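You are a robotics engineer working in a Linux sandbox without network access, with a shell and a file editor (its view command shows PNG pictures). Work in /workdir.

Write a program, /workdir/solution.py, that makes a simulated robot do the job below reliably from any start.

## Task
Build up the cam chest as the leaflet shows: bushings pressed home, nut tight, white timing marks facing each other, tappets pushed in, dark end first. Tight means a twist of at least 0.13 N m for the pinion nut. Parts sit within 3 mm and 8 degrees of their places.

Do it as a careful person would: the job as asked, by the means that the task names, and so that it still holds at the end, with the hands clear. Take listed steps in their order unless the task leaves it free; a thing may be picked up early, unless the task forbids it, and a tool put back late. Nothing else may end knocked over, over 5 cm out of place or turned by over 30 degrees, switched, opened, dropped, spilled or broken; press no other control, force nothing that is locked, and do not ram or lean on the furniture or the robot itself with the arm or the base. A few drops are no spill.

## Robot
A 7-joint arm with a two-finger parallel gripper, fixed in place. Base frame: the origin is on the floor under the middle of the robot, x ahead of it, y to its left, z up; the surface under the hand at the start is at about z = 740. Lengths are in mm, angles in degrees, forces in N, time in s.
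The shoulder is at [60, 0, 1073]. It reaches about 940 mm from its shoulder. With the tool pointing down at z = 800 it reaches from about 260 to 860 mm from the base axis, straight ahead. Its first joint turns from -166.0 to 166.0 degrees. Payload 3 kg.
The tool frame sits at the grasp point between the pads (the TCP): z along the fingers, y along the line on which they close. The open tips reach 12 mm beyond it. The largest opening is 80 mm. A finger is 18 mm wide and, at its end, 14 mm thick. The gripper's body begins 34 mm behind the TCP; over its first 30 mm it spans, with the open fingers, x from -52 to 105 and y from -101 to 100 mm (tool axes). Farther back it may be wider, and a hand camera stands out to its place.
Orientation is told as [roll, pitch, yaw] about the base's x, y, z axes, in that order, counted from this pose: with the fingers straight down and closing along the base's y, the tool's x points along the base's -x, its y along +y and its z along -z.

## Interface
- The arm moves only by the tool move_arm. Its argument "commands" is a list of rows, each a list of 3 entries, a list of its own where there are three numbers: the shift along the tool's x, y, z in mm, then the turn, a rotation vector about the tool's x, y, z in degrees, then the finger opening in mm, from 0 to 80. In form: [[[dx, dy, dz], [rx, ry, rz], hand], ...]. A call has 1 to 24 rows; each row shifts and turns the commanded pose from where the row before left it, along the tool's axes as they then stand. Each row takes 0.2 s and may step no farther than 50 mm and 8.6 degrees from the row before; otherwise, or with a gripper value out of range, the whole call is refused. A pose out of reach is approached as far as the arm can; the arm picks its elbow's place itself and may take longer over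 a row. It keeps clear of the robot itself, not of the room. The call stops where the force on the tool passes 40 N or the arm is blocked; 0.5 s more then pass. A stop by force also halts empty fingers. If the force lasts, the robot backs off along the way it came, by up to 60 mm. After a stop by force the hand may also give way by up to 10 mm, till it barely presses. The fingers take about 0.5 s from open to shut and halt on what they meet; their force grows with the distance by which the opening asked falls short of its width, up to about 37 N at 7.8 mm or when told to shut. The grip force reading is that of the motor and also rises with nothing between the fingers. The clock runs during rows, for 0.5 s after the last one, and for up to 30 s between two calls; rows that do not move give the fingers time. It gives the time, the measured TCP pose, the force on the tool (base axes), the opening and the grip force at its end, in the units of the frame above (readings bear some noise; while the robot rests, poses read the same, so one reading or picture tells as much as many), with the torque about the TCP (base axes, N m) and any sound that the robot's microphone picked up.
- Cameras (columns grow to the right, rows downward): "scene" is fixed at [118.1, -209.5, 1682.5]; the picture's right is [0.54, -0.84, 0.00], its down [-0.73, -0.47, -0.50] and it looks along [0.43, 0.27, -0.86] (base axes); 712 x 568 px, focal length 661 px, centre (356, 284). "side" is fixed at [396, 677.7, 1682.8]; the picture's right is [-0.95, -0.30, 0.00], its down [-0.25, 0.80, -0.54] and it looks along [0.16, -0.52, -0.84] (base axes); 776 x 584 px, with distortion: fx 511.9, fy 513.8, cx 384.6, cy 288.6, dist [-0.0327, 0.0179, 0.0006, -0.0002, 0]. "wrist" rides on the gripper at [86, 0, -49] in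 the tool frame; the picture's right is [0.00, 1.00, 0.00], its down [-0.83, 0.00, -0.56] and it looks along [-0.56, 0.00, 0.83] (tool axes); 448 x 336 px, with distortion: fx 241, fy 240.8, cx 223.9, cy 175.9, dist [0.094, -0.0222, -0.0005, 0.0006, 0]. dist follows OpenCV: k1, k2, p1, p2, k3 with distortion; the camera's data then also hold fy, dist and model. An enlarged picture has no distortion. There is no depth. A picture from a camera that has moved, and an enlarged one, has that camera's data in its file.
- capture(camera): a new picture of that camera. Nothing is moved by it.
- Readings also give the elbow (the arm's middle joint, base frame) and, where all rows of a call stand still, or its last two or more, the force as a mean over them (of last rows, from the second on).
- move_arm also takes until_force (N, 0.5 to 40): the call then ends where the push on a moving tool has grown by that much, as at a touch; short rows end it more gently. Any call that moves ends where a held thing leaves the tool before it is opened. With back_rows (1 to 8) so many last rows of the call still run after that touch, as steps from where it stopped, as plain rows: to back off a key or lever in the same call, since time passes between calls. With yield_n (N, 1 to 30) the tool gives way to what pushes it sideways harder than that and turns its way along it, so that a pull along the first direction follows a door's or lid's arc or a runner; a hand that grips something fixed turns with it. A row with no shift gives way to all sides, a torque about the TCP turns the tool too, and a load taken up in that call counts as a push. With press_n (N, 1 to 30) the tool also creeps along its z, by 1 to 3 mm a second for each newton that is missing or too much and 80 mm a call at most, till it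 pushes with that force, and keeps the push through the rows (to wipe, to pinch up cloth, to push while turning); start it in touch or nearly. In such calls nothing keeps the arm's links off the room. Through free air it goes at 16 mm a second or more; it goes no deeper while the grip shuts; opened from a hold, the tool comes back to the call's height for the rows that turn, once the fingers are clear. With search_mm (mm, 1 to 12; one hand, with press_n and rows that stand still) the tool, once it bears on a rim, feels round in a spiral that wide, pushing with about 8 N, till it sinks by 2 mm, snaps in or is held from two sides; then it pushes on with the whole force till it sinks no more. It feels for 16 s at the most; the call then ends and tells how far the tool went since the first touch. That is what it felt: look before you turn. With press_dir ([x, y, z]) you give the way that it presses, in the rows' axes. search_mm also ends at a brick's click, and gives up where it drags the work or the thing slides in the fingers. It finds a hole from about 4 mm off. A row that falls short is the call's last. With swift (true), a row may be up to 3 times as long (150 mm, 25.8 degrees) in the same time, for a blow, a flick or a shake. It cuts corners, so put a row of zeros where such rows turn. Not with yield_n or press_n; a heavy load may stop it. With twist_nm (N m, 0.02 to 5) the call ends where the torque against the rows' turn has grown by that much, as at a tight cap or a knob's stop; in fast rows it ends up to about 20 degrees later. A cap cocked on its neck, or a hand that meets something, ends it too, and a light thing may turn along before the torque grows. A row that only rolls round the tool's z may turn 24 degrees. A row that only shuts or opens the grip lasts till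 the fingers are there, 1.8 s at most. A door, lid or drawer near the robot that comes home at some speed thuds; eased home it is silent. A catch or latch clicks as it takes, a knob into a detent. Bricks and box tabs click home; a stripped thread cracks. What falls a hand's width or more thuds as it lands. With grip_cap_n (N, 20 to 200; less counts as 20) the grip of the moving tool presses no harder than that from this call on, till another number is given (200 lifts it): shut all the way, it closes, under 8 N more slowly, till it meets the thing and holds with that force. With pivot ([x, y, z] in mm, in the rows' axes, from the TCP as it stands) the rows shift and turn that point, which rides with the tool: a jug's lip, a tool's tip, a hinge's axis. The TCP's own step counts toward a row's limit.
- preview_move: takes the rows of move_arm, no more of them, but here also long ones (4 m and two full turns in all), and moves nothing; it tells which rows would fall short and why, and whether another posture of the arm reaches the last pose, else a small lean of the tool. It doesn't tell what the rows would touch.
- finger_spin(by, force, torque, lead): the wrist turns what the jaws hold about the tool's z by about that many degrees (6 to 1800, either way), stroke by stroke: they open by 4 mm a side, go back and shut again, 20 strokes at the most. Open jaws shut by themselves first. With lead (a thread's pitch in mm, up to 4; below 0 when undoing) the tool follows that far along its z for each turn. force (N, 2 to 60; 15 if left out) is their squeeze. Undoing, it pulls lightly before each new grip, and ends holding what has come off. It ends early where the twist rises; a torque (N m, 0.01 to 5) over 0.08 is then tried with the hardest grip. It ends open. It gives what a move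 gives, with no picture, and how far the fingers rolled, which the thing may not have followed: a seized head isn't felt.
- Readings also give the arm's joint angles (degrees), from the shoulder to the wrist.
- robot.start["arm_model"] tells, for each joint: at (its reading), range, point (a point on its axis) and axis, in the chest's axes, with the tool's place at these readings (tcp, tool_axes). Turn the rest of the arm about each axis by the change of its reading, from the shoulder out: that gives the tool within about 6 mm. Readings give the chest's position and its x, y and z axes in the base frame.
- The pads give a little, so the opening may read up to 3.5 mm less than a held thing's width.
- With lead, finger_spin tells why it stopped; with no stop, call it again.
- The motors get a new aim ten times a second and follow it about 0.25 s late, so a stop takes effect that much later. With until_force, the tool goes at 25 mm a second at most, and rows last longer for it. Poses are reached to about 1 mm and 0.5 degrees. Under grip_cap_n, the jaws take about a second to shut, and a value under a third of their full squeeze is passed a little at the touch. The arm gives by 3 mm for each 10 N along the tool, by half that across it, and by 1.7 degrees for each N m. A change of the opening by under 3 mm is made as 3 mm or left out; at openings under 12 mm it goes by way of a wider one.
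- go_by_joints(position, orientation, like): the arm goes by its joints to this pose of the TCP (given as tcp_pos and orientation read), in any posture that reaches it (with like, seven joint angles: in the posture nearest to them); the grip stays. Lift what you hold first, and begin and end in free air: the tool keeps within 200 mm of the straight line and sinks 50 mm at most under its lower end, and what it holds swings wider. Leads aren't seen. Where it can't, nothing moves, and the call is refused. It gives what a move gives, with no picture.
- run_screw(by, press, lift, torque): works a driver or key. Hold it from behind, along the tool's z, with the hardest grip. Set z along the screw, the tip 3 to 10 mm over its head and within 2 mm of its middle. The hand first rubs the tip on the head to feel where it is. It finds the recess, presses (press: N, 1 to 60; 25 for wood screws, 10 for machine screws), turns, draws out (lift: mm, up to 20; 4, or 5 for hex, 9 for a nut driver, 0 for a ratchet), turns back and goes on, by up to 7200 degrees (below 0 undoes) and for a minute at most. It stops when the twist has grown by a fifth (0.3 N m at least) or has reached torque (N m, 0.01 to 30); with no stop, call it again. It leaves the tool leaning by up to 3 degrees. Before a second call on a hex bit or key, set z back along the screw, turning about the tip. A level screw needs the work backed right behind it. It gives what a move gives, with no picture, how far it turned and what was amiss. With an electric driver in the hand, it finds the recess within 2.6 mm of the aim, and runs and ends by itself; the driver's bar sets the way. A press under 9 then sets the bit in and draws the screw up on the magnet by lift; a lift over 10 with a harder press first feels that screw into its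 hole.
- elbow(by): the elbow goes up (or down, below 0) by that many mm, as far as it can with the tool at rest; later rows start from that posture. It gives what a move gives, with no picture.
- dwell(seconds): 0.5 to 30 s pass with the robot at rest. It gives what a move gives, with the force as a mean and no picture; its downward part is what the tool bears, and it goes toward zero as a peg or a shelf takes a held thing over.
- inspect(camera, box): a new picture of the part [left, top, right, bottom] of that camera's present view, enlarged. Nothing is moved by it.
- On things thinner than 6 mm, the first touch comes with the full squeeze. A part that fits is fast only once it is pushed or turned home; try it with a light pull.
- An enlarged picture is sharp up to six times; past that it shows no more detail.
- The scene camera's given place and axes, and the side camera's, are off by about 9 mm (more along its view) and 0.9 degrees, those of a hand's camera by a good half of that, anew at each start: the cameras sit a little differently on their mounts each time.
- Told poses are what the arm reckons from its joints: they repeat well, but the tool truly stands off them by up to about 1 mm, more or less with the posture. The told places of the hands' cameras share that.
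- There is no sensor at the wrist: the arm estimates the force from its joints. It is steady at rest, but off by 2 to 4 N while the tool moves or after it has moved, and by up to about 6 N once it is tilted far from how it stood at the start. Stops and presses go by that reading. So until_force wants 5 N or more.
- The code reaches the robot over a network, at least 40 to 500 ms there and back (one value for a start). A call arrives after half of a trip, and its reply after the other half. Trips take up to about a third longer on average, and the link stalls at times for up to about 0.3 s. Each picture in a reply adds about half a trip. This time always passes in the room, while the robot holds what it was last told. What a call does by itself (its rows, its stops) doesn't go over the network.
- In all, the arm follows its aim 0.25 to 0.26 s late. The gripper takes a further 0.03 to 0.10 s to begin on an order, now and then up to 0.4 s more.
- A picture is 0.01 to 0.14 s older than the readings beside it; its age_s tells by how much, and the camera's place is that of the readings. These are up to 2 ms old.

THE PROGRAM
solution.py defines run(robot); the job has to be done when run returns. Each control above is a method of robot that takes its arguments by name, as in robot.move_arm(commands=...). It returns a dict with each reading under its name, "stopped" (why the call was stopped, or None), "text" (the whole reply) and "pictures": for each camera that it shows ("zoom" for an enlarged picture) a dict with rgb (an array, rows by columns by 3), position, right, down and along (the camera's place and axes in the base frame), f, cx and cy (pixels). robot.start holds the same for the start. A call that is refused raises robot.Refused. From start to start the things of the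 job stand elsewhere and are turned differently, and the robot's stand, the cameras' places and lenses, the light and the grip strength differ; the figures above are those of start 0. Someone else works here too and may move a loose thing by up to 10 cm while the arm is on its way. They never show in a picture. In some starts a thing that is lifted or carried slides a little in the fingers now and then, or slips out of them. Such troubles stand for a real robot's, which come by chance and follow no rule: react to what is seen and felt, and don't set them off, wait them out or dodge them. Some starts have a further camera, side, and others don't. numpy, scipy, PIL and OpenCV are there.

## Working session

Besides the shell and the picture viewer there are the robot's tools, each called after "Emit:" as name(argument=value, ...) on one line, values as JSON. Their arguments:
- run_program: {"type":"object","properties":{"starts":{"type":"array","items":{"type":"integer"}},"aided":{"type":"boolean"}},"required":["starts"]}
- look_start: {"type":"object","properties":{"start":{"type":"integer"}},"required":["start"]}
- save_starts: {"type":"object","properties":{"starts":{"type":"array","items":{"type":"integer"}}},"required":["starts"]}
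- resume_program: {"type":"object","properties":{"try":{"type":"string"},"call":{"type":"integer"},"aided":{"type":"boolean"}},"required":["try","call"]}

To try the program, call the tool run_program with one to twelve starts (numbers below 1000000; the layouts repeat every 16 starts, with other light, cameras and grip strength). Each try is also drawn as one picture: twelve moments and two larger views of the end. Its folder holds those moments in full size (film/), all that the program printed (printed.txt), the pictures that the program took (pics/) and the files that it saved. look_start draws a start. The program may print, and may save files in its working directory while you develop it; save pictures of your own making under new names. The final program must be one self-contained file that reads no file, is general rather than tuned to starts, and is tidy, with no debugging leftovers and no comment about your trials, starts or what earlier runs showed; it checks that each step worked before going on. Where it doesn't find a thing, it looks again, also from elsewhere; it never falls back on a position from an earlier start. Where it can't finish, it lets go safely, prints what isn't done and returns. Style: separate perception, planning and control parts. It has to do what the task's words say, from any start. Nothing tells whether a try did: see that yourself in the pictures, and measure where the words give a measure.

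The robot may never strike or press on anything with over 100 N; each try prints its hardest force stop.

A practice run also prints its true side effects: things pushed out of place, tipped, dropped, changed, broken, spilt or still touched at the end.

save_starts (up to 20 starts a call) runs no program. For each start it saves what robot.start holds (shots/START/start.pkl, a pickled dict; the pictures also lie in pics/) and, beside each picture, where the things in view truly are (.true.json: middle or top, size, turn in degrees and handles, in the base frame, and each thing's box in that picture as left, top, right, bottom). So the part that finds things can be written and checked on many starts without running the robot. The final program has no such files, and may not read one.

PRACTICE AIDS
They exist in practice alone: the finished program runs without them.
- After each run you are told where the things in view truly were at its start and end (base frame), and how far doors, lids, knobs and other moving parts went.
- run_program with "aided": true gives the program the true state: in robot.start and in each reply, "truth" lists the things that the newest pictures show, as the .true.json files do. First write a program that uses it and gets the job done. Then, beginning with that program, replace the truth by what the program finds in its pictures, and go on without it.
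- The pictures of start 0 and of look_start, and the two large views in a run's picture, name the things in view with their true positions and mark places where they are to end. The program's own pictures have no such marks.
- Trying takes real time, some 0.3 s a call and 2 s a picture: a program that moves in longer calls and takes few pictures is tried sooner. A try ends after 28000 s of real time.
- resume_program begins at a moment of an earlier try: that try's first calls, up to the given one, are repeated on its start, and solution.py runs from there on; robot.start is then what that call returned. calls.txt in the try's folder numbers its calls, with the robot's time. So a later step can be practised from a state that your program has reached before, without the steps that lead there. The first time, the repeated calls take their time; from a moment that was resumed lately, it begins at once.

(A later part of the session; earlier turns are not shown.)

```bash
cd /workdir; md5sum solution.py; ls; ls src dev runs | head -150; wc -l src/*
```

```text
a9f424343c21e787f8cfb1f384ee43cd  solution.py
build.sh
dev
pics
runs
shots
solution.py
src
start0
dev:
a.py
ba.pkl
bak
base0.py
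cal.pkl
cases.pkl
ctl0.py
dbg.py
dr.sh
drop.py
e.py
ed.py
go_on.py
lg.sh
lib.py
lint.py
m1.py
m10.py
m2.py
m3.py
m4.py
m5.py
m6.py
m7.py
m8.py
m9.py
meas.py
mont.py
mosaic.py
moves0.pkl
moves1.pkl
moves10.pkl
moves11.pkl
moves12.pkl
moves13.pkl
moves14.pkl
moves15.pkl
moves2.pkl
moves3.pkl
moves4.pkl
moves5.pkl
moves6.pkl
moves7.pkl
moves8.pkl
moves9.pkl
oldmoves
par5.pkl
prof.py
replay.py
scene0.pkl
scene1.pkl
scene10.pkl
scene11.pkl
scene12.pkl
scene13.pkl
scene14.pkl
scene15.pkl
scene2.pkl
scene3.pkl
scene4.pkl
scene5.pkl
scene6.pkl
scene7.pkl
scene8.pkl
scene9.pkl
show.py
sum.sh
surveys
t1.py
t10.py
t11.py
t12.py
t13.py
t14.py
t15.py
t16.py
t17.py
t18.py
t19.py
t2.py
t20.py
t21.py
t22.py
t23.py
t24.py
t25.py
t26.py
t27.py
t28.py
t29.py
t3.py
t30.py
t31.py
t32.py
t33.py
t34.py
t35.py
t36.py
t37.py
t38.py
t39.py
t4.py
t40.py
t41.py
t42.py
t43.py
t44.py
t45.py
t46.py
t47.py
t48.py
t49.py
t5.py
t50.py
t51.py
t52.py
t53.py
t54.py
t55.py
t56.py
t57.py
t58.py
t59.py
t6.py
t60.py
t61.py
t62.py
t7.py
t8.py
t9.py
two.sh
v1.py
v2.py
v3.py
v4.py
v5.py
v6.py
v7.py
why.py
x0.py
x_1.py
x_2004.py
x_keys.py
x_lean.py
x_res.py
x_shim.py
x_spin.py
x_survey.py

   177 src/a_geometry.py
   356 src/b_drawings.py
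   711 src/c_perception.py
   557 src/d_planning.py
   514 src/e_control.py
    69 src/f_job.py
  2384 total
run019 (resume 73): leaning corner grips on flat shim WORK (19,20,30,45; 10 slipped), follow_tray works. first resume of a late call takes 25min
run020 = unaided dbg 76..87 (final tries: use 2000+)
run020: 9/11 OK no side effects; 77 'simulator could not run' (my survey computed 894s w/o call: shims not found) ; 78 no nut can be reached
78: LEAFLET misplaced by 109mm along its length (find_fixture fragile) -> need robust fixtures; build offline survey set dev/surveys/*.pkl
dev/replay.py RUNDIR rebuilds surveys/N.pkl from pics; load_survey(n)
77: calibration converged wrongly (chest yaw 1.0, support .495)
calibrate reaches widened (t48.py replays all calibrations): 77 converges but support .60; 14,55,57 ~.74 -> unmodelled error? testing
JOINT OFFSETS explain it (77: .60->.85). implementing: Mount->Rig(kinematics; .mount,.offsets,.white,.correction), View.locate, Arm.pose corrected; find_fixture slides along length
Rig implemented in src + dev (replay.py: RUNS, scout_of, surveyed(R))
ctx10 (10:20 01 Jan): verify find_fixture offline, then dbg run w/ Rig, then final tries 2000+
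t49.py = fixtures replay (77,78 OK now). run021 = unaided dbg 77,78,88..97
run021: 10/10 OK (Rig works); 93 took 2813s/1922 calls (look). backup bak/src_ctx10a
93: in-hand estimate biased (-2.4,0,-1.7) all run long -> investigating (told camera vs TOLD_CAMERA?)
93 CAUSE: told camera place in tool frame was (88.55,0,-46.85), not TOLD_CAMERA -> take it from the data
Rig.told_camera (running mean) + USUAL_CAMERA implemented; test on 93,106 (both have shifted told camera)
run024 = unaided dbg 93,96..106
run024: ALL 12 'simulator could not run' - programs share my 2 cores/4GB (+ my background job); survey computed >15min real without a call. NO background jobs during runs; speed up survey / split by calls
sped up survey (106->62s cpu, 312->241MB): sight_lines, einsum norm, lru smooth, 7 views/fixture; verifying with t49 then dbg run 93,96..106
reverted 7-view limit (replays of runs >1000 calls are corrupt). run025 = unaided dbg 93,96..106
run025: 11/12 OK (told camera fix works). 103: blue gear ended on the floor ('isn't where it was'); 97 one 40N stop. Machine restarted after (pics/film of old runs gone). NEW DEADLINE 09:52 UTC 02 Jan
```

```bash
cd /workdir; cat src/d_planning.py | head -300
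```

```text
# ======================================================================================
# Planning
# ======================================================================================

@dataclass(frozen=True)
class Grip:
    """How a sort of part is taken: across its axis at some height on it, or else by its two ends.

    Bites: how far the tips may reach past that point, best first. Leans: the angles between hand and axis with which
    it can be fitted. Sides: the headings that it offers, if not all. Slack: the tilt from which it rights itself when
    it is put down. Play: how much wider the jaws open. Skew: how far they are out of square with it till they shut.
    Aside: how far it is off the middle of the pads.
    """

    height: float
    width: float
    bites: tuple
    leans: tuple = (0,)
    sides: tuple = ()
    slack: float = 0.0
    play: float = 8.0
    endwise: bool = False
    skew: float = 0.0
    aside: float = 0.0

    @property
    def opening(self):
        return self.width + self.play

    @property
    def point(self):
        return self.height * EZ

    def tool_on(self, part, side, lean, bite):
        """The tool's pose for this grip. A leaning hand takes a low part with its lower corner."""
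        R = part.pose.R @ yawed(side) @ turn(self.skew * EX) @ turn(lean * (EX if self.endwise else EY)) @ DOWN
        height = (part.pose.R @ self.point)[2] - part.kind.lowest(part.pose.R)
        aside = self.aside or -np.clip(10 * R[2, 0] / height, -1, 1) * (9 - 0.75 * height) * (height < 8)
        return Pose(part.pose @ self.point - R @ (aside, 0, FINGER_TIP - bite), R)

    def makeshift(self, skew, aside):
        """A narrower version of the grip, for getting a part out of a tight spot."""
        return replace(self, skew=skew, aside=aside, play=5 + abs(skew) / 3, bites=(7, 4, 2, 0.5, -0.4))

    def clamped(self, hold):
        """A part's pose in the tool's frame once the pads have centred it and squared it up."""
        contact, squared = hold @ self.point, unit(hold.axis * ((0, 1, 0) if self.endwise else (1, 0, 1)))
        return hold.turned(swing(hold.axis, squared), contact).shifted(-contact * EY)


GRIPS = {
    BUSHING: [Grip(15.6, 24.8, (9, 6, 4, 2.5, 0.5), slack=26), Grip(10, 19.5, (6, 2), slack=15, endwise=True)],
    WORM: [Grip(23, 25, (6, 4), slack=15), Grip(15.5, 30.5, (6, 2), slack=15, endwise=True)],
    PINION: [Grip(5, 30.5, (3.3, 2, 0.7), sides=tuple(80 + np.arange(22) * 180 / 11), slack=20),
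             Grip(5, 9.5, (6, 2), slack=15, endwise=True)],
    NUT: [Grip(5.5, 16.6, (3.7, 2.5, 1), sides=tuple(range(0, 360, 15)), slack=20),
          Grip(5.5, 10.5, (5, 2), slack=15, endwise=True)],
    SHIM: [Grip(1.5, 25.3, (4, 0.5, -0.3), sides=tuple(range(0, 360, 10)), slack=25, play=6.7)],
    TAPPET: [Grip(37.5, 18.5, (9.7, 8, 5.5), leans=(90, -90)), Grip(18, 18.5, (8, 4)), Grip(58, 18.5, (8, 4))],
    **dict.fromkeys(GEARS.values(), [Grip(63, 15.5, (9.5, 7, 5), leans=(0, 20, -20, 30, -30, 40, -40)),
                                     Grip(7, 14, (7, 4)), Grip(45, 56, (9, 5))]),
}
MAKESHIFTS = [(0, 0), (0, 6), (0, -6), (12, 0), (-12, 0), (24, 0), (-24, 0)]


@dataclass
class Move:
    """Take a part with the tool at some pose and bring it to a target: its place, or a rest with some tilt."""

    part: Thing
    grip: Grip
    tool: Pose
    target: Pose = None
    tilt: float = None

    @property
    def hold(self):
        return self.tool.inverse() @ self.part.pose

    @property
    def bite(self):
        return FINGER_TIP - (self.hold @ self.grip.point)[2]

    @property
    def standoff(self):
        """The pose from which the fingers go in over the part. They stay clear of it on their way down to there."""
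        own, fingers = Obstacles(self.part.solids), finger_points(self.grip.opening)
        for back in (28, 36, 44):
            pose = self.tool.shifted(-back * self.tool.axis)
            if all(own.distances(pose.raised(up) @ fingers).min() > 7 for up in (0, 8, 16)):
                break
        return pose

    @property
    def final(self):
        return self.tilt is None


@dataclass
class Drag:
    """Press on a part with the tool at some pose and slide it along a way, given as shifts from its place."""

    part: Thing
    tool: Pose
    way: np.ndarray
    final = False


def first(options):
    """The first option that isn't None, if any."""
    return next(filter(None, options), None)


def cheapest(options):
    """The possible ones of some (cost, option) pairs, cheapest first."""
    return sorted((option for option in options if option[0] < np.inf), key=lambda option: option[0])


@cache
def finger_points(opening):
    return np.vstack([box.skin(4) for box in finger_boxes(opening)])


PAD_POINTS = Box((-8, 0, -6), (8, 0, FINGER_TIP - 1)).skin(2)
BODY_POINTS = np.vstack([box.skin(spacing) for box, spacing in zip(HAND_BODY, (8, 16, 10, 14, 11))])


def eye_at(eye, yaw, pitch):
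    """The tool's pose that puts the hand camera at that place."""
    R = yawed(yaw) @ turn(pitch * EY) @ DOWN
    return Pose(eye - R @ USUAL_CAMERA.p, R)


def looking_at(point, distance, yaw, pitch):
    pose = eye_at(point, yaw, pitch)
    return pose.shifted(-distance * pose.R @ USUAL_CAMERA.axis)


class Planner:
    """Chooses holds, places to put things down and routes that keep the hand and the arm clear of the scene.

    `tried` holds the tool's poses in a step's earlier moves, `blocked` those that the fingers couldn't get to.
    """

    HOVER, LEEWAYS = 200, (6, 3)

    def __init__(self, kinematics, scene):
        self.kinematics, self.scene = kinematics, scene
        self.tried, self.blocked, self.leeway = [], [], self.LEEWAYS[0]

    def forget_failures(self):
        self.tried, self.blocked = [], []

    def hover(self, tool, height=HOVER):
        """That pose lifted to a height over the bench; by default to where a held part clears all that is on it."""
        return tool.raised(max(0, self.scene.bench + height - tool.p[2]))

    def bearing(self, place):
        return heading(place - self.kinematics.shoulder)

    def lookouts(self):
        """High poses from which to look for the chest, beginning where it is thought to be."""
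        first = self.bearing(self.scene.chest.pose.p)
        middle = vec(*self.kinematics.shoulder[:2], self.scene.bench + 380)
        return [eye_at(middle + out * level(first + aside), first + aside, 12)
                for out in (400, 330) for aside in (0, -25, 25, -50, 50)]

    def chest_stations(self):
        chest = self.scene.chest.pose
        return [looking_at(chest @ vec(10, 0, 60), distance, chest.yaw + yaw, pitch)
                for yaw, pitch, distance in ((0, 30, 300), (-80, 0, 240), (0, 0, 200),
                                             (90, 0, 240), (170, 0, 220), (160, 28, 300))]

    def survey_stations(self):
        """Poses that show the whole bench. For its far half the hand turns so that the camera is outermost."""
        chest, stations = self.scene.chest.pose, []
        for far, places in ((True, (0, 170, 320, 460)), (False, (490, 340, 170, 0, -170, -340, -490)),
                            (True, (-460, -320, -170))):
            for eye in chest @ [(90 if far else -130, y, 340) for y in places]:
                bearing = self.bearing(eye)
                eye -= level(bearing) * max(0, norm((eye - self.kinematics.shoulder)[:2]) - (800 if far else 560))
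                stations.append(eye_at(eye, bearing + 180, 30) if far else eye_at(eye, (bearing + chest.yaw) / 2, 24))
        return stations

    def nooks(self):
        """Places in the chest and on the trays where a lost part is easily overlooked."""
        return ([self.scene.chest.pose @ vec(20, y, 60) for y in (0, -90, 90)],
                [tray.pose @ vec(0, y, 25) for tray in self.scene.fixtures if tray.kind in TRAYS for y in (-50, 50)])

    def stations_round(self, place, distance):
        """Poses with a clear view of a place, each from a side as unlike the earlier ones as can be."""
        obstacles = Obstacles(self.scene.solids())
        screens = [solid for solid in self.scene.screens() if solid.distance(place) > 5]
        stations = [looking_at(place, distance + more, self.bearing(place) + yaw, pitch)
                    for yaw in range(-90, 200, 30) for pitch, more in ((0, 30), (15, 0), (34, 0), (55, 30))]
        stations = [station for _, station in cheapest((self.cost(pose, 80, obstacles), pose) for pose in stations)
                    if not any(solid.hides(place[None], station @ USUAL_CAMERA.p)[0] for solid in screens)]
        sights = []

        def novelty(pose):
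            return min([45] + [angle_between(pose.R @ USUAL_CAMERA.axis, sight) for sight in sights])

        while stations:
            station = max(stations, key=novelty)
            stations.remove(station)
            sights.append(station.R @ USUAL_CAMERA.axis)
            yield station

    def arm_gap(self, joints, obstacles):
        """The least room round the hand's neck, the wrist and the forearm."""
        tool, points, _ = self.kinematics.forward(joints)
        balls = np.vstack([tool @ np.outer((-130, -170, -215), EZ), np.linspace(points[4], points[3], 5)])
        room = np.minimum(obstacles.distances(balls).min(0), balls[:, 2] - self.scene.bench)
        return (room - (50, 52, 65, 95, 90, 80, 80, 90)).min()

    def can_rise(self, tool, above):
        """Whether the overhanging leaflet leaves room to go straight up from a pose to the posture above it."""
        if not self.scene.cards():
            return True
        cards, top = Obstacles(self.scene.cards()), self.hover(tool)
        return (all((cards.gaps(tool.towards(top, share) @ BODY_POINTS) > 8 + 6 * share).all()
                    for share in (1, 0.75, 0.5, 0.25))
                and self.arm_gap(above, cards) > 2)

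    def cost(self, tool, opening, obstacles, spare=0.0):
        """How awkward a pose of the hand is: infinite where it is out of reach, or hasn't that much room to spare."""
        if tool.axis[2] > -0.4 or self.kinematics.is_too_far(tool):
            return np.inf
        fingers, body = tool @ finger_points(opening), tool @ BODY_POINTS
        if fingers[:, 2].min() < self.scene.bench + 0.7 or body[:, 2].min() < self.scene.bench + 6:
            return np.inf
        finger_gaps = obstacles.gaps(fingers) - 1 - spare
        if (finger_gaps < 0).any() or ((body_gaps := obstacles.gaps(body) - self.leeway - spare) < 0).any():
            return np.inf
        above = self.kinematics.solve(self.hover(tool))
        joints = self.kinematics.solve(tool, above)
        margin = min(self.kinematics.margin(above), self.kinematics.margin(joints)) - 3
        if margin < 0 or (arm_gap := self.arm_gap(joints, obstacles)) < 0 or not self.can_rise(tool, above):
            return np.inf
        tight = np.exp(-np.r_[finger_gaps / 3, body_gaps / 8, arm_gap / 20, margin / 10]).sum()
        return tight + angle_between(tool.axis, -EZ) / 30

    def repeat_cost(self, tool):
        """What counts against a pose with which a part has been tried before."""
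        repeats = sum(norm(tool.p - tried.p) < 8 and norm(turn_of(tool.R.T @ tried.R)) < 14 for tried in self.tried)
        return 2 * repeats if repeats < 2 else np.inf

    def pick_cost(self, move, obstacles):
        """Like `cost`, but the way in and the shutting fingers have to be clear too.

        Each time that the fingers are blocked at a place, they are given more room there.
        """
        grip, tool = move.grip, move.tool
        cost = self.cost(tool, grip.opening, obstacles, 1.5 * sum(norm(tool.p - pose.p) < 30 for pose in self.blocked))
        if cost == np.inf or (obstacles.gaps(tool @ finger_points(grip.width)) < 0.2).any():
            return np.inf
        own, hand = Obstacles(move.part.solids), tool @ np.vstack([finger_points(grip.opening), BODY_POINTS])
        if any(own.distances(hand - back * tool.axis).min() < 1.2 for back in (0, 6, 14)):
            return np.inf
        if any(own.distances(tool @ (PAD_POINTS + side * grip.width * EY)).min() > 0.8 for side in (0.5, -0.5)):
            return np.inf
        return cost + 0.2 * self.cost(move.standoff, grip.opening, obstacles) + self.repeat_cost(tool)

    def picks(self, part, grip, leans, obstacles, every_side=False):
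        """The costs and ways to pick a part up with these leans, best first."""
        found = []
        for lean in leans:
            sides = [side for side in grip.sides or heading(part.pose.R[2]) + np.arange(0, 360, 10)
                     if grip.tool_on(part, side, lean, 0).axis[2] < -0.4]
            for rank, bite in enumerate(grip.bites):
                moves = [Move(part, grip, grip.tool_on(part, side, lean, bite)) for side in sides]
                extra = 1.5 * rank + abs(lean) / 60
                options = cheapest((self.pick_cost(move, obstacles) + extra, move) for move in moves)
                found += options if every_side else options[:1]
        return cheapest(found)

    def best_goal(self, step, hold, grip, obstacles, shortfalls=(0,)):
        """The best goal of a step for a part in this hold, as little short of it as need be, or None."""
        for shortfall in shortfalls:
            goals = [goal.shifted(shortfall * goal.axis) for goal in step.goals]
            costs = (self.cost(goal.shifted(goal.axis) @ hold.inverse(), grip.opening, obstacles) for goal in goals)
            if options := cheapest(zip(costs, goals)):
                return options[0][1]
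        return None

    def free_spots(self, obstacles, count=3):
        """Roomy places that are easy to reach, away from the bench's edges."""
        grid = np.array(list(itertools.product(range(-190, 151, 20), range(-330, 431, 20), [0])))
        spots = self.scene.chest.pose @ grid
        inland = np.minimum(grid[:, :2] - Scene.LOW, Scene.HIGH - grid[:, :2]).min(1)
        reach = norm((spots - self.kinematics.shoulder)[:, :2])
        room = obstacles.distances(spots + 10 * EZ).min(0)
        worth = room.clip(0, 100) + 0.5 * inland.clip(0, 170) - 0.3 * (np.abs(reach - 520) - 90).clip(0)
        found = []
        for _ in range(count):
            found.append(spots[worth.argmax()])
            worth[norm(spots - found[-1]) < 90] = -np.inf
        return found
```

```bash
cd /workdir; cat src/d_planning.py | sed -n 300,560p
```

```text
        return found

    def put_downs(self, move, tilt, spots, obstacles):
        """The costs and ways to end a move on one of the spots, so that the part settles with that tilt."""
        kind, grip, hold = move.part.kind, move.grip, move.hold
        pitches = sorted(range(-60, 61), key=abs)
        misses = [abs(angle_between(turn(pitch * EY) @ DOWN @ hold.axis, EZ) - tilt) for pitch in pitches]
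        options = {first((pitch, miss) for pitch, miss in zip(pitches, misses) if miss <= 0.6 + share * grip.slack)
                   for share in (0, 0.4, 0.7, 1)} - {None}
        found = []
        for (pitch, miss), spot, yaw in itertools.product(options, spots, range(0, 360, 30)):
            R = yawed(yaw) @ turn(pitch * EY) @ DOWN @ hold.R
            target = Pose(spot - R @ kind.middle * (1, 1, 0) + (0.5 - kind.lowest(R)) * EZ, R)
            cost = self.cost(target @ hold.inverse(), grip.opening, obstacles) + miss / 12
            found.append((cost, replace(move, target=target, tilt=tilt)))
        return cheapest(found)

    def resting_place(self, move):
        """Where a part that can't be fitted after all is put: on a free spot, or else back where it was."""
        obstacles = Obstacles(self.scene.solids())
        spots = self.free_spots(obstacles)
        shifts = (shift for tilt in move.part.kind.tilts for _, shift in self.put_downs(move, tilt, spots, obstacles))
        return next((shift.target for shift in shifts), move.part.pose.raised(0.5))

    def upright(self, place, opening, tool):
        """A clear pose at a place with the fingers straight down, turned as much like the tool as can be."""
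        obstacles = Obstacles(self.scene.solids())
        yaws = sorted(range(-180, 180, 20), key=abs)
        poses = [Pose(place, yawed(yaw) @ swing(tool.axis, -EZ) @ tool.R) for yaw in yaws]
        return next((pose for pose in poses if self.cost(pose, opening, obstacles) < np.inf), poses[0])

    def fitting(self, part, step, obstacles):
        """A move that takes a part straight to its place in a step, or None."""
        grip = GRIPS[part.kind][0]
        for lean in grip.leans if step else ():
            for _, move in self.picks(part.ways_round()[0], grip, [lean], obstacles, every_side=len(step.spins) == 1):
                if goal := self.best_goal(step, move.hold, grip, obstacles):
                    return replace(move, target=goal)
        return None

    def way_out(self, part, obstacles):
        """The shortest way on which a part can slide to where it can be gripped, as shifts from its place, or None."""
        kind, skin = part.kind, np.vstack([solid.skin(4) for solid in part.solids])
        tilt = min((*kind.rests, 180), key=lambda rest: abs(rest - angle_between(part.pose.axis, EZ)))
        lying, core = settled(kind, part.pose.raised(0.5), tilt), skin + 0.08 * (part.middle - skin) + 1.5 * EZ
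        core = np.vstack([part.middle + EZ, core[obstacles.distances(core).min(0) > 2]])
        ways, seen = [[(0, 0, 0)]], {(0, 0, 0)}
        for way in ways:
            (x, y, _), slid = way[-1], Thing(kind, lying.shifted(way[-1]))
            if (len(way) > 3 and (x + y) % 8 == 0 and obstacles.gaps(slid.pose @ part.pose.local(skin) + EZ, 1).all()
                    and self.picks(slid, GRIPS[kind][0], vec(0, 30, -30) - tilt, obstacles)):
                return np.array([*way[:-2:2], way[-1]], float)
            for shift in itertools.product((x, x - 4, x + 4), (y, y - 4, y + 4), [0]):
                if shift not in seen and len(way) < 40 and obstacles.gaps(core + shift, 1).all():
                    ways.append([*way, shift])
                seen.add(shift)
        return None

    def dragging(self, part, obstacles):
        """A move that slides a part as far along its way out as the hand can follow, or None.

        The hand's tilt, its yaw and the spot on which its lowest corner bears are drawn by lot and then improved.
        """
        way, lot = self.way_out(part, obstacles), np.random.default_rng(0)
        if way is None:
            return None
        top = vec(*part.middle[:2], part.pose.p[2] - part.kind.lowest(-part.pose.R))

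        def rated(choice):
            R = turn(55 * vec(*choice[:2], 0)) @ yawed(180 * choice[2]) @ DOWN
            tips, aside = finger_points(0) @ R.T, vec(*choice[3:], 0) / max(1, norm(choice[3:]))
            tool = Pose(top + part.kind.face[0] * aside - tips[tips[:, 2].argmin()], R)
            costs = (self.cost(tool.shifted(shift), 0, obstacles) for shift in way)
            costs = list(itertools.takewhile(np.isfinite, costs))
            cost = max(costs, default=np.inf) + 4 * norm(aside) + self.repeat_cost(tool) - 30 * len(costs) / len(way)
            return cost, choice, Drag(part, tool, way[:len(costs)])

        drawn = (option for option in map(rated, lot.uniform(-1, 1, (15000, 5))) if option[0] < np.inf)
        options = cheapest(itertools.islice(drawn, 20))
        for count in range(300 if options else 0):
            _, choice, _ = options[count % min(4, len(options))]
            options = cheapest([*options, rated(choice + lot.normal(0, (0.07, 0.07, 0.03, 0.2, 0.2)))])
        return next((drag for _, _, drag in options if len(drag.way) > 1), None)

    def shifts(self, part, grip, tilts, obstacles):
        """Moves that take a part with that grip and put it on a free spot with one of these tilts, best first."""
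        leans = (90, -90) if grip.endwise else range(-180, 180, 15 if grip.skew else 5)
        spots = self.free_spots(obstacles)
        picks = cheapest(pick for way in part.ways_round() for pick in self.picks(way, grip, leans, obstacles))
        for tilt in tilts:
            options = ([(cost + more, shift) for more, shift in self.put_downs(move, tilt, spots, obstacles)]
                       for cost, move in picks)
            yield from (move for _, move in cheapest(sum(itertools.islice(filter(None, options), 5), [])))

    def fetching(self, part, makeshifts, obstacles):
        """A move that brings a part to a free spot anyhow, or None."""
        grips = (grip.makeshift(skew, aside) for skew, aside in makeshifts for grip in GRIPS[part.kind])
        tilts = (angle_between(part.pose.axis, EZ), *part.kind.rests)
        return first(move for grip in grips for move in self.shifts(part, grip, tilts, obstacles))

    def staging(self, part, step, obstacles):
        """A move that puts a part on a free spot, so that it is nearer to being fitted in a step, or None."""
        kind, grips = part.kind, GRIPS[part.kind]

        def standing_up(thing):
            return first(self.shifts(thing, grips[0], kind.rests[:1], obstacles))

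        def laying_down(thing):
            moves = (itertools.islice(self.shifts(thing, grip, kind.rests[-1:], obstacles), 8) for grip in grips)
            for move in itertools.chain.from_iterable(moves):
                laid = Thing(kind, settled(kind, move.target, move.tilt))
                if step and self.fitting(laid, step, obstacles) or standing_up(laid):
                    return move
            return None

        topples = grips[0].slack == 0 and part.pose.axis[2] < 0.9
        ways = (laying_down, standing_up) if topples else (standing_up, laying_down)
        return first(way(part) for way in ways) or self.fetching(part, MAKESHIFTS[:1], obstacles)

    def moves(self, step):
        """Moves for a step, from the plainest to the most awkward, or None for each that is impossible.

        What has fallen into the chest comes first.
        """
        def all_but(*parts):
            return Obstacles(self.scene.solids(but=parts))

        def making_room(count):
            for part in parts:
                near = sorted(self.scene.loose, key=lambda other: norm(other.middle - part.middle))[1:4]
                for others in itertools.combinations(near, count):
                    if norm(others[-1].middle - part.middle) < 170 and self.staging(part, step, all_but(part, *others)):
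                        yield from (self.staging(other, None, all_but(other)) for other in others)

        fallen = list(filter(self.scene.is_in_chest, self.scene.loose))
        yield from (self.staging(part, None, all_but(part)) for part in fallen if part.kind is not step.kind)
        parts = [part for part in fallen if part.kind is step.kind] or self.scene.loose_ones(step.kind)
        parts.sort(key=lambda part: norm(part.middle - self.kinematics.shoulder))
        yield from (self.fitting(part, step, all_but(part)) for part in parts)
        yield from (self.staging(part, step, all_but(part)) for part in parts)
        yield from making_room(1)
        yield from (self.dragging(part, all_but(part)) for part in parts)
        yield from (self.fetching(part, MAKESHIFTS[1:], all_but(part)) for part in parts)
        yield from making_room(2)

    def plan(self, step):
        """The next move for a step, or None. As a last resort the hand passes closer and failed picks are repeated."""
        for leeway in self.LEEWAYS:
            self.leeway = leeway
            if move := first(self.moves(step)):
                return move
            self.forget_failures()
        return None

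    def is_clear(self, start, end, opening, load, obstacles, room=12):
        """Whether the joints can go straight from one posture to another, with that much room round the hand."""
        points = np.vstack([finger_points(opening)[::3], BODY_POINTS[::3], *load])
        way = norm(self.kinematics.forward(end)[0].p - self.kinematics.forward(start)[0].p)
        for joints in np.linspace(end, start, 2 + int(np.abs(end - start).max() / 8 + way / 20))[:-1]:
            hand = self.kinematics.forward(joints)[0] @ points
            if ((obstacles.gaps(hand) < room).any() or hand[:, 2].min() < self.scene.bench + 45 + room
                    or self.arm_gap(joints, obstacles) < 0):
                return False
        return True

    def low_way(self, joints, start, goal, opening, load):
        """The lowest poses by way of which a load can be carried from over a start to over a goal.

        Where the leaflet is in the way, the hand first draws back from it.
        """
        obstacles, kinematics = Obstacles(self.scene.solids()), self.kinematics

        def way(outset, arrival, back):
            top = self.hover(start, outset)
            stops = [top.shifted(-back * self.scene.chest.pose.R[:, 0])] if back else []
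            return [top, *stops, self.hover(goal, arrival)]

        def will_do(poses):
            postures = [kinematics.solve(poses[0], joints), *map(kinematics.solve, poses[1:])]
            return (min(map(kinematics.margin, postures)) > 1
                    and all(self.is_clear(a, b, opening, load, obstacles, 15) for a, b in itertools.pairwise(postures)))

        heights = range(80, self.HOVER, 15)
        for back, arrival in itertools.product((0, 70, 140), heights):
            if will_do(way(arrival, arrival, back)):
                return next(filter(will_do, (way(outset, arrival, back) for outset in heights)))
        return way(self.HOVER, self.HOVER, 0)

    def route(self, joints, goal, opening, load=()):
        """Poses with their postures by way of which the arm gets to a goal, or None."""
        obstacles = Obstacles(self.scene.solids())

        def drawn_in(pose):
            out = (pose.p - self.kinematics.shoulder) * (1, 1, 0)
            place = pose.p - out + unit(out) * np.clip(norm(out), 400, 500)
            return Pose((*place[:2], self.scene.bench + 330), swing(pose.axis, -EZ) @ pose.R)

        here = self.kinematics.forward(joints)[0]
        for stops in ([], [drawn_in(goal)], [drawn_in(here)], [drawn_in(here), drawn_in(goal)],
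                      [here.raised(150), drawn_in(goal)], [drawn_in(here), goal.raised(150)]):
            postures = [joints] + [self.kinematics.solve(pose) for pose in (*stops, goal)]
            if (all(self.kinematics.margin(posture) > 1 for posture in postures[1:])
                    and all(self.is_clear(a, b, opening, load, obstacles) for a, b in itertools.pairwise(postures))):
                return list(zip((*stops, goal), postures[1:]))
        return None


def settled(kind, pose, tilt):
    """Where a part that is let go of just over the bench comes to rest with that tilt."""
    R = swing(pose.axis, yawed(heading(pose.axis)) @ turn(tilt * EY) @ EZ) @ pose.R
    return Pose(pose.p, R).raised(kind.lowest(pose.R) - 0.5 - kind.lowest(R))


@dataclass
class Step:
    """One part to be fitted: its home, how far it slides into it, and how far short of home it is let go of."""

    name: str
    kind: Kind
    home: Pose
    stroke: float
    short: float = 0.0
    spins: tuple = tuple(range(0, 360, 10))

    @property
    def goals(self):
        return [self.home @ Pose(self.short * EZ, yawed(spin)) for spin in self.spins]

    def mouth(self, goal):
        """The pose just outside the part's place from which it slides to a goal."""
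        return goal.shifted((self.stroke - self.short + 3) * goal.axis)

    def is_home(self, part):
        """Whether a part that is lined up with its place is all the way in, and turned rightly if it has marks."""
        return (part is not None and -4 < self.home.local(part.pose.p)[2] < 2.5
                and (not self.kind.marks or norm(turn_of(self.home.R.T @ part.pose.R)) < 7))


def leaflet_steps(chest):
    """The job in the leaflet's order, for a chest at that pose."""
    def over(place, height):
        return chest @ Pose(place + height * EZ)

    seats, shaft = Chest.SEATS, Chest.SHAFT
    guide = Pose((-10.6, 0, Chest.GUIDE_HEIGHT), turn(-90 * EY))
    return [*(Step(f"{name} bushing", BUSHING, over(seat.p, 28.6), 11.4, short=0.8) for name, seat in seats.items()),
            Step("worm", WORM, over(shaft, 40), 55),
            Step("pinion", PINION, over(shaft, 71), 24, spins=(0,)),
            Step("nut", NUT, over(shaft, 81), 14, short=8.5),
            *(Step(gear.name, gear, over(seats[name].p, 31), 17.6, spins=(0,)) for name, gear in GEARS.items()),
            *(Step(f"{name} shim", SHIM, over(seat.p, 81), 22.5, short=5) for name, seat in seats.items()),
            *(Step(f"{name} tappet", TAPPET, chest @ seat @ guide, 50, short=25) for name, seat in seats.items())]


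NUT_LEAD, NUT_TORQUE = 1.25, 0.2
NUDGES = [Pose(aside * level(way), yawed(spin)) for aside, way, spin in (
    (0, 0, 0), (0, 0, 4), (0, 0, -4), (0.8, 0, 0), (0.8, 180, 0), (0.8, 90, 2), (0.8, 270, -2), (0, 0, 8), (0, 0, -8),
    *((1.6, way, 0) for way in range(30, 360, 60)))]
```

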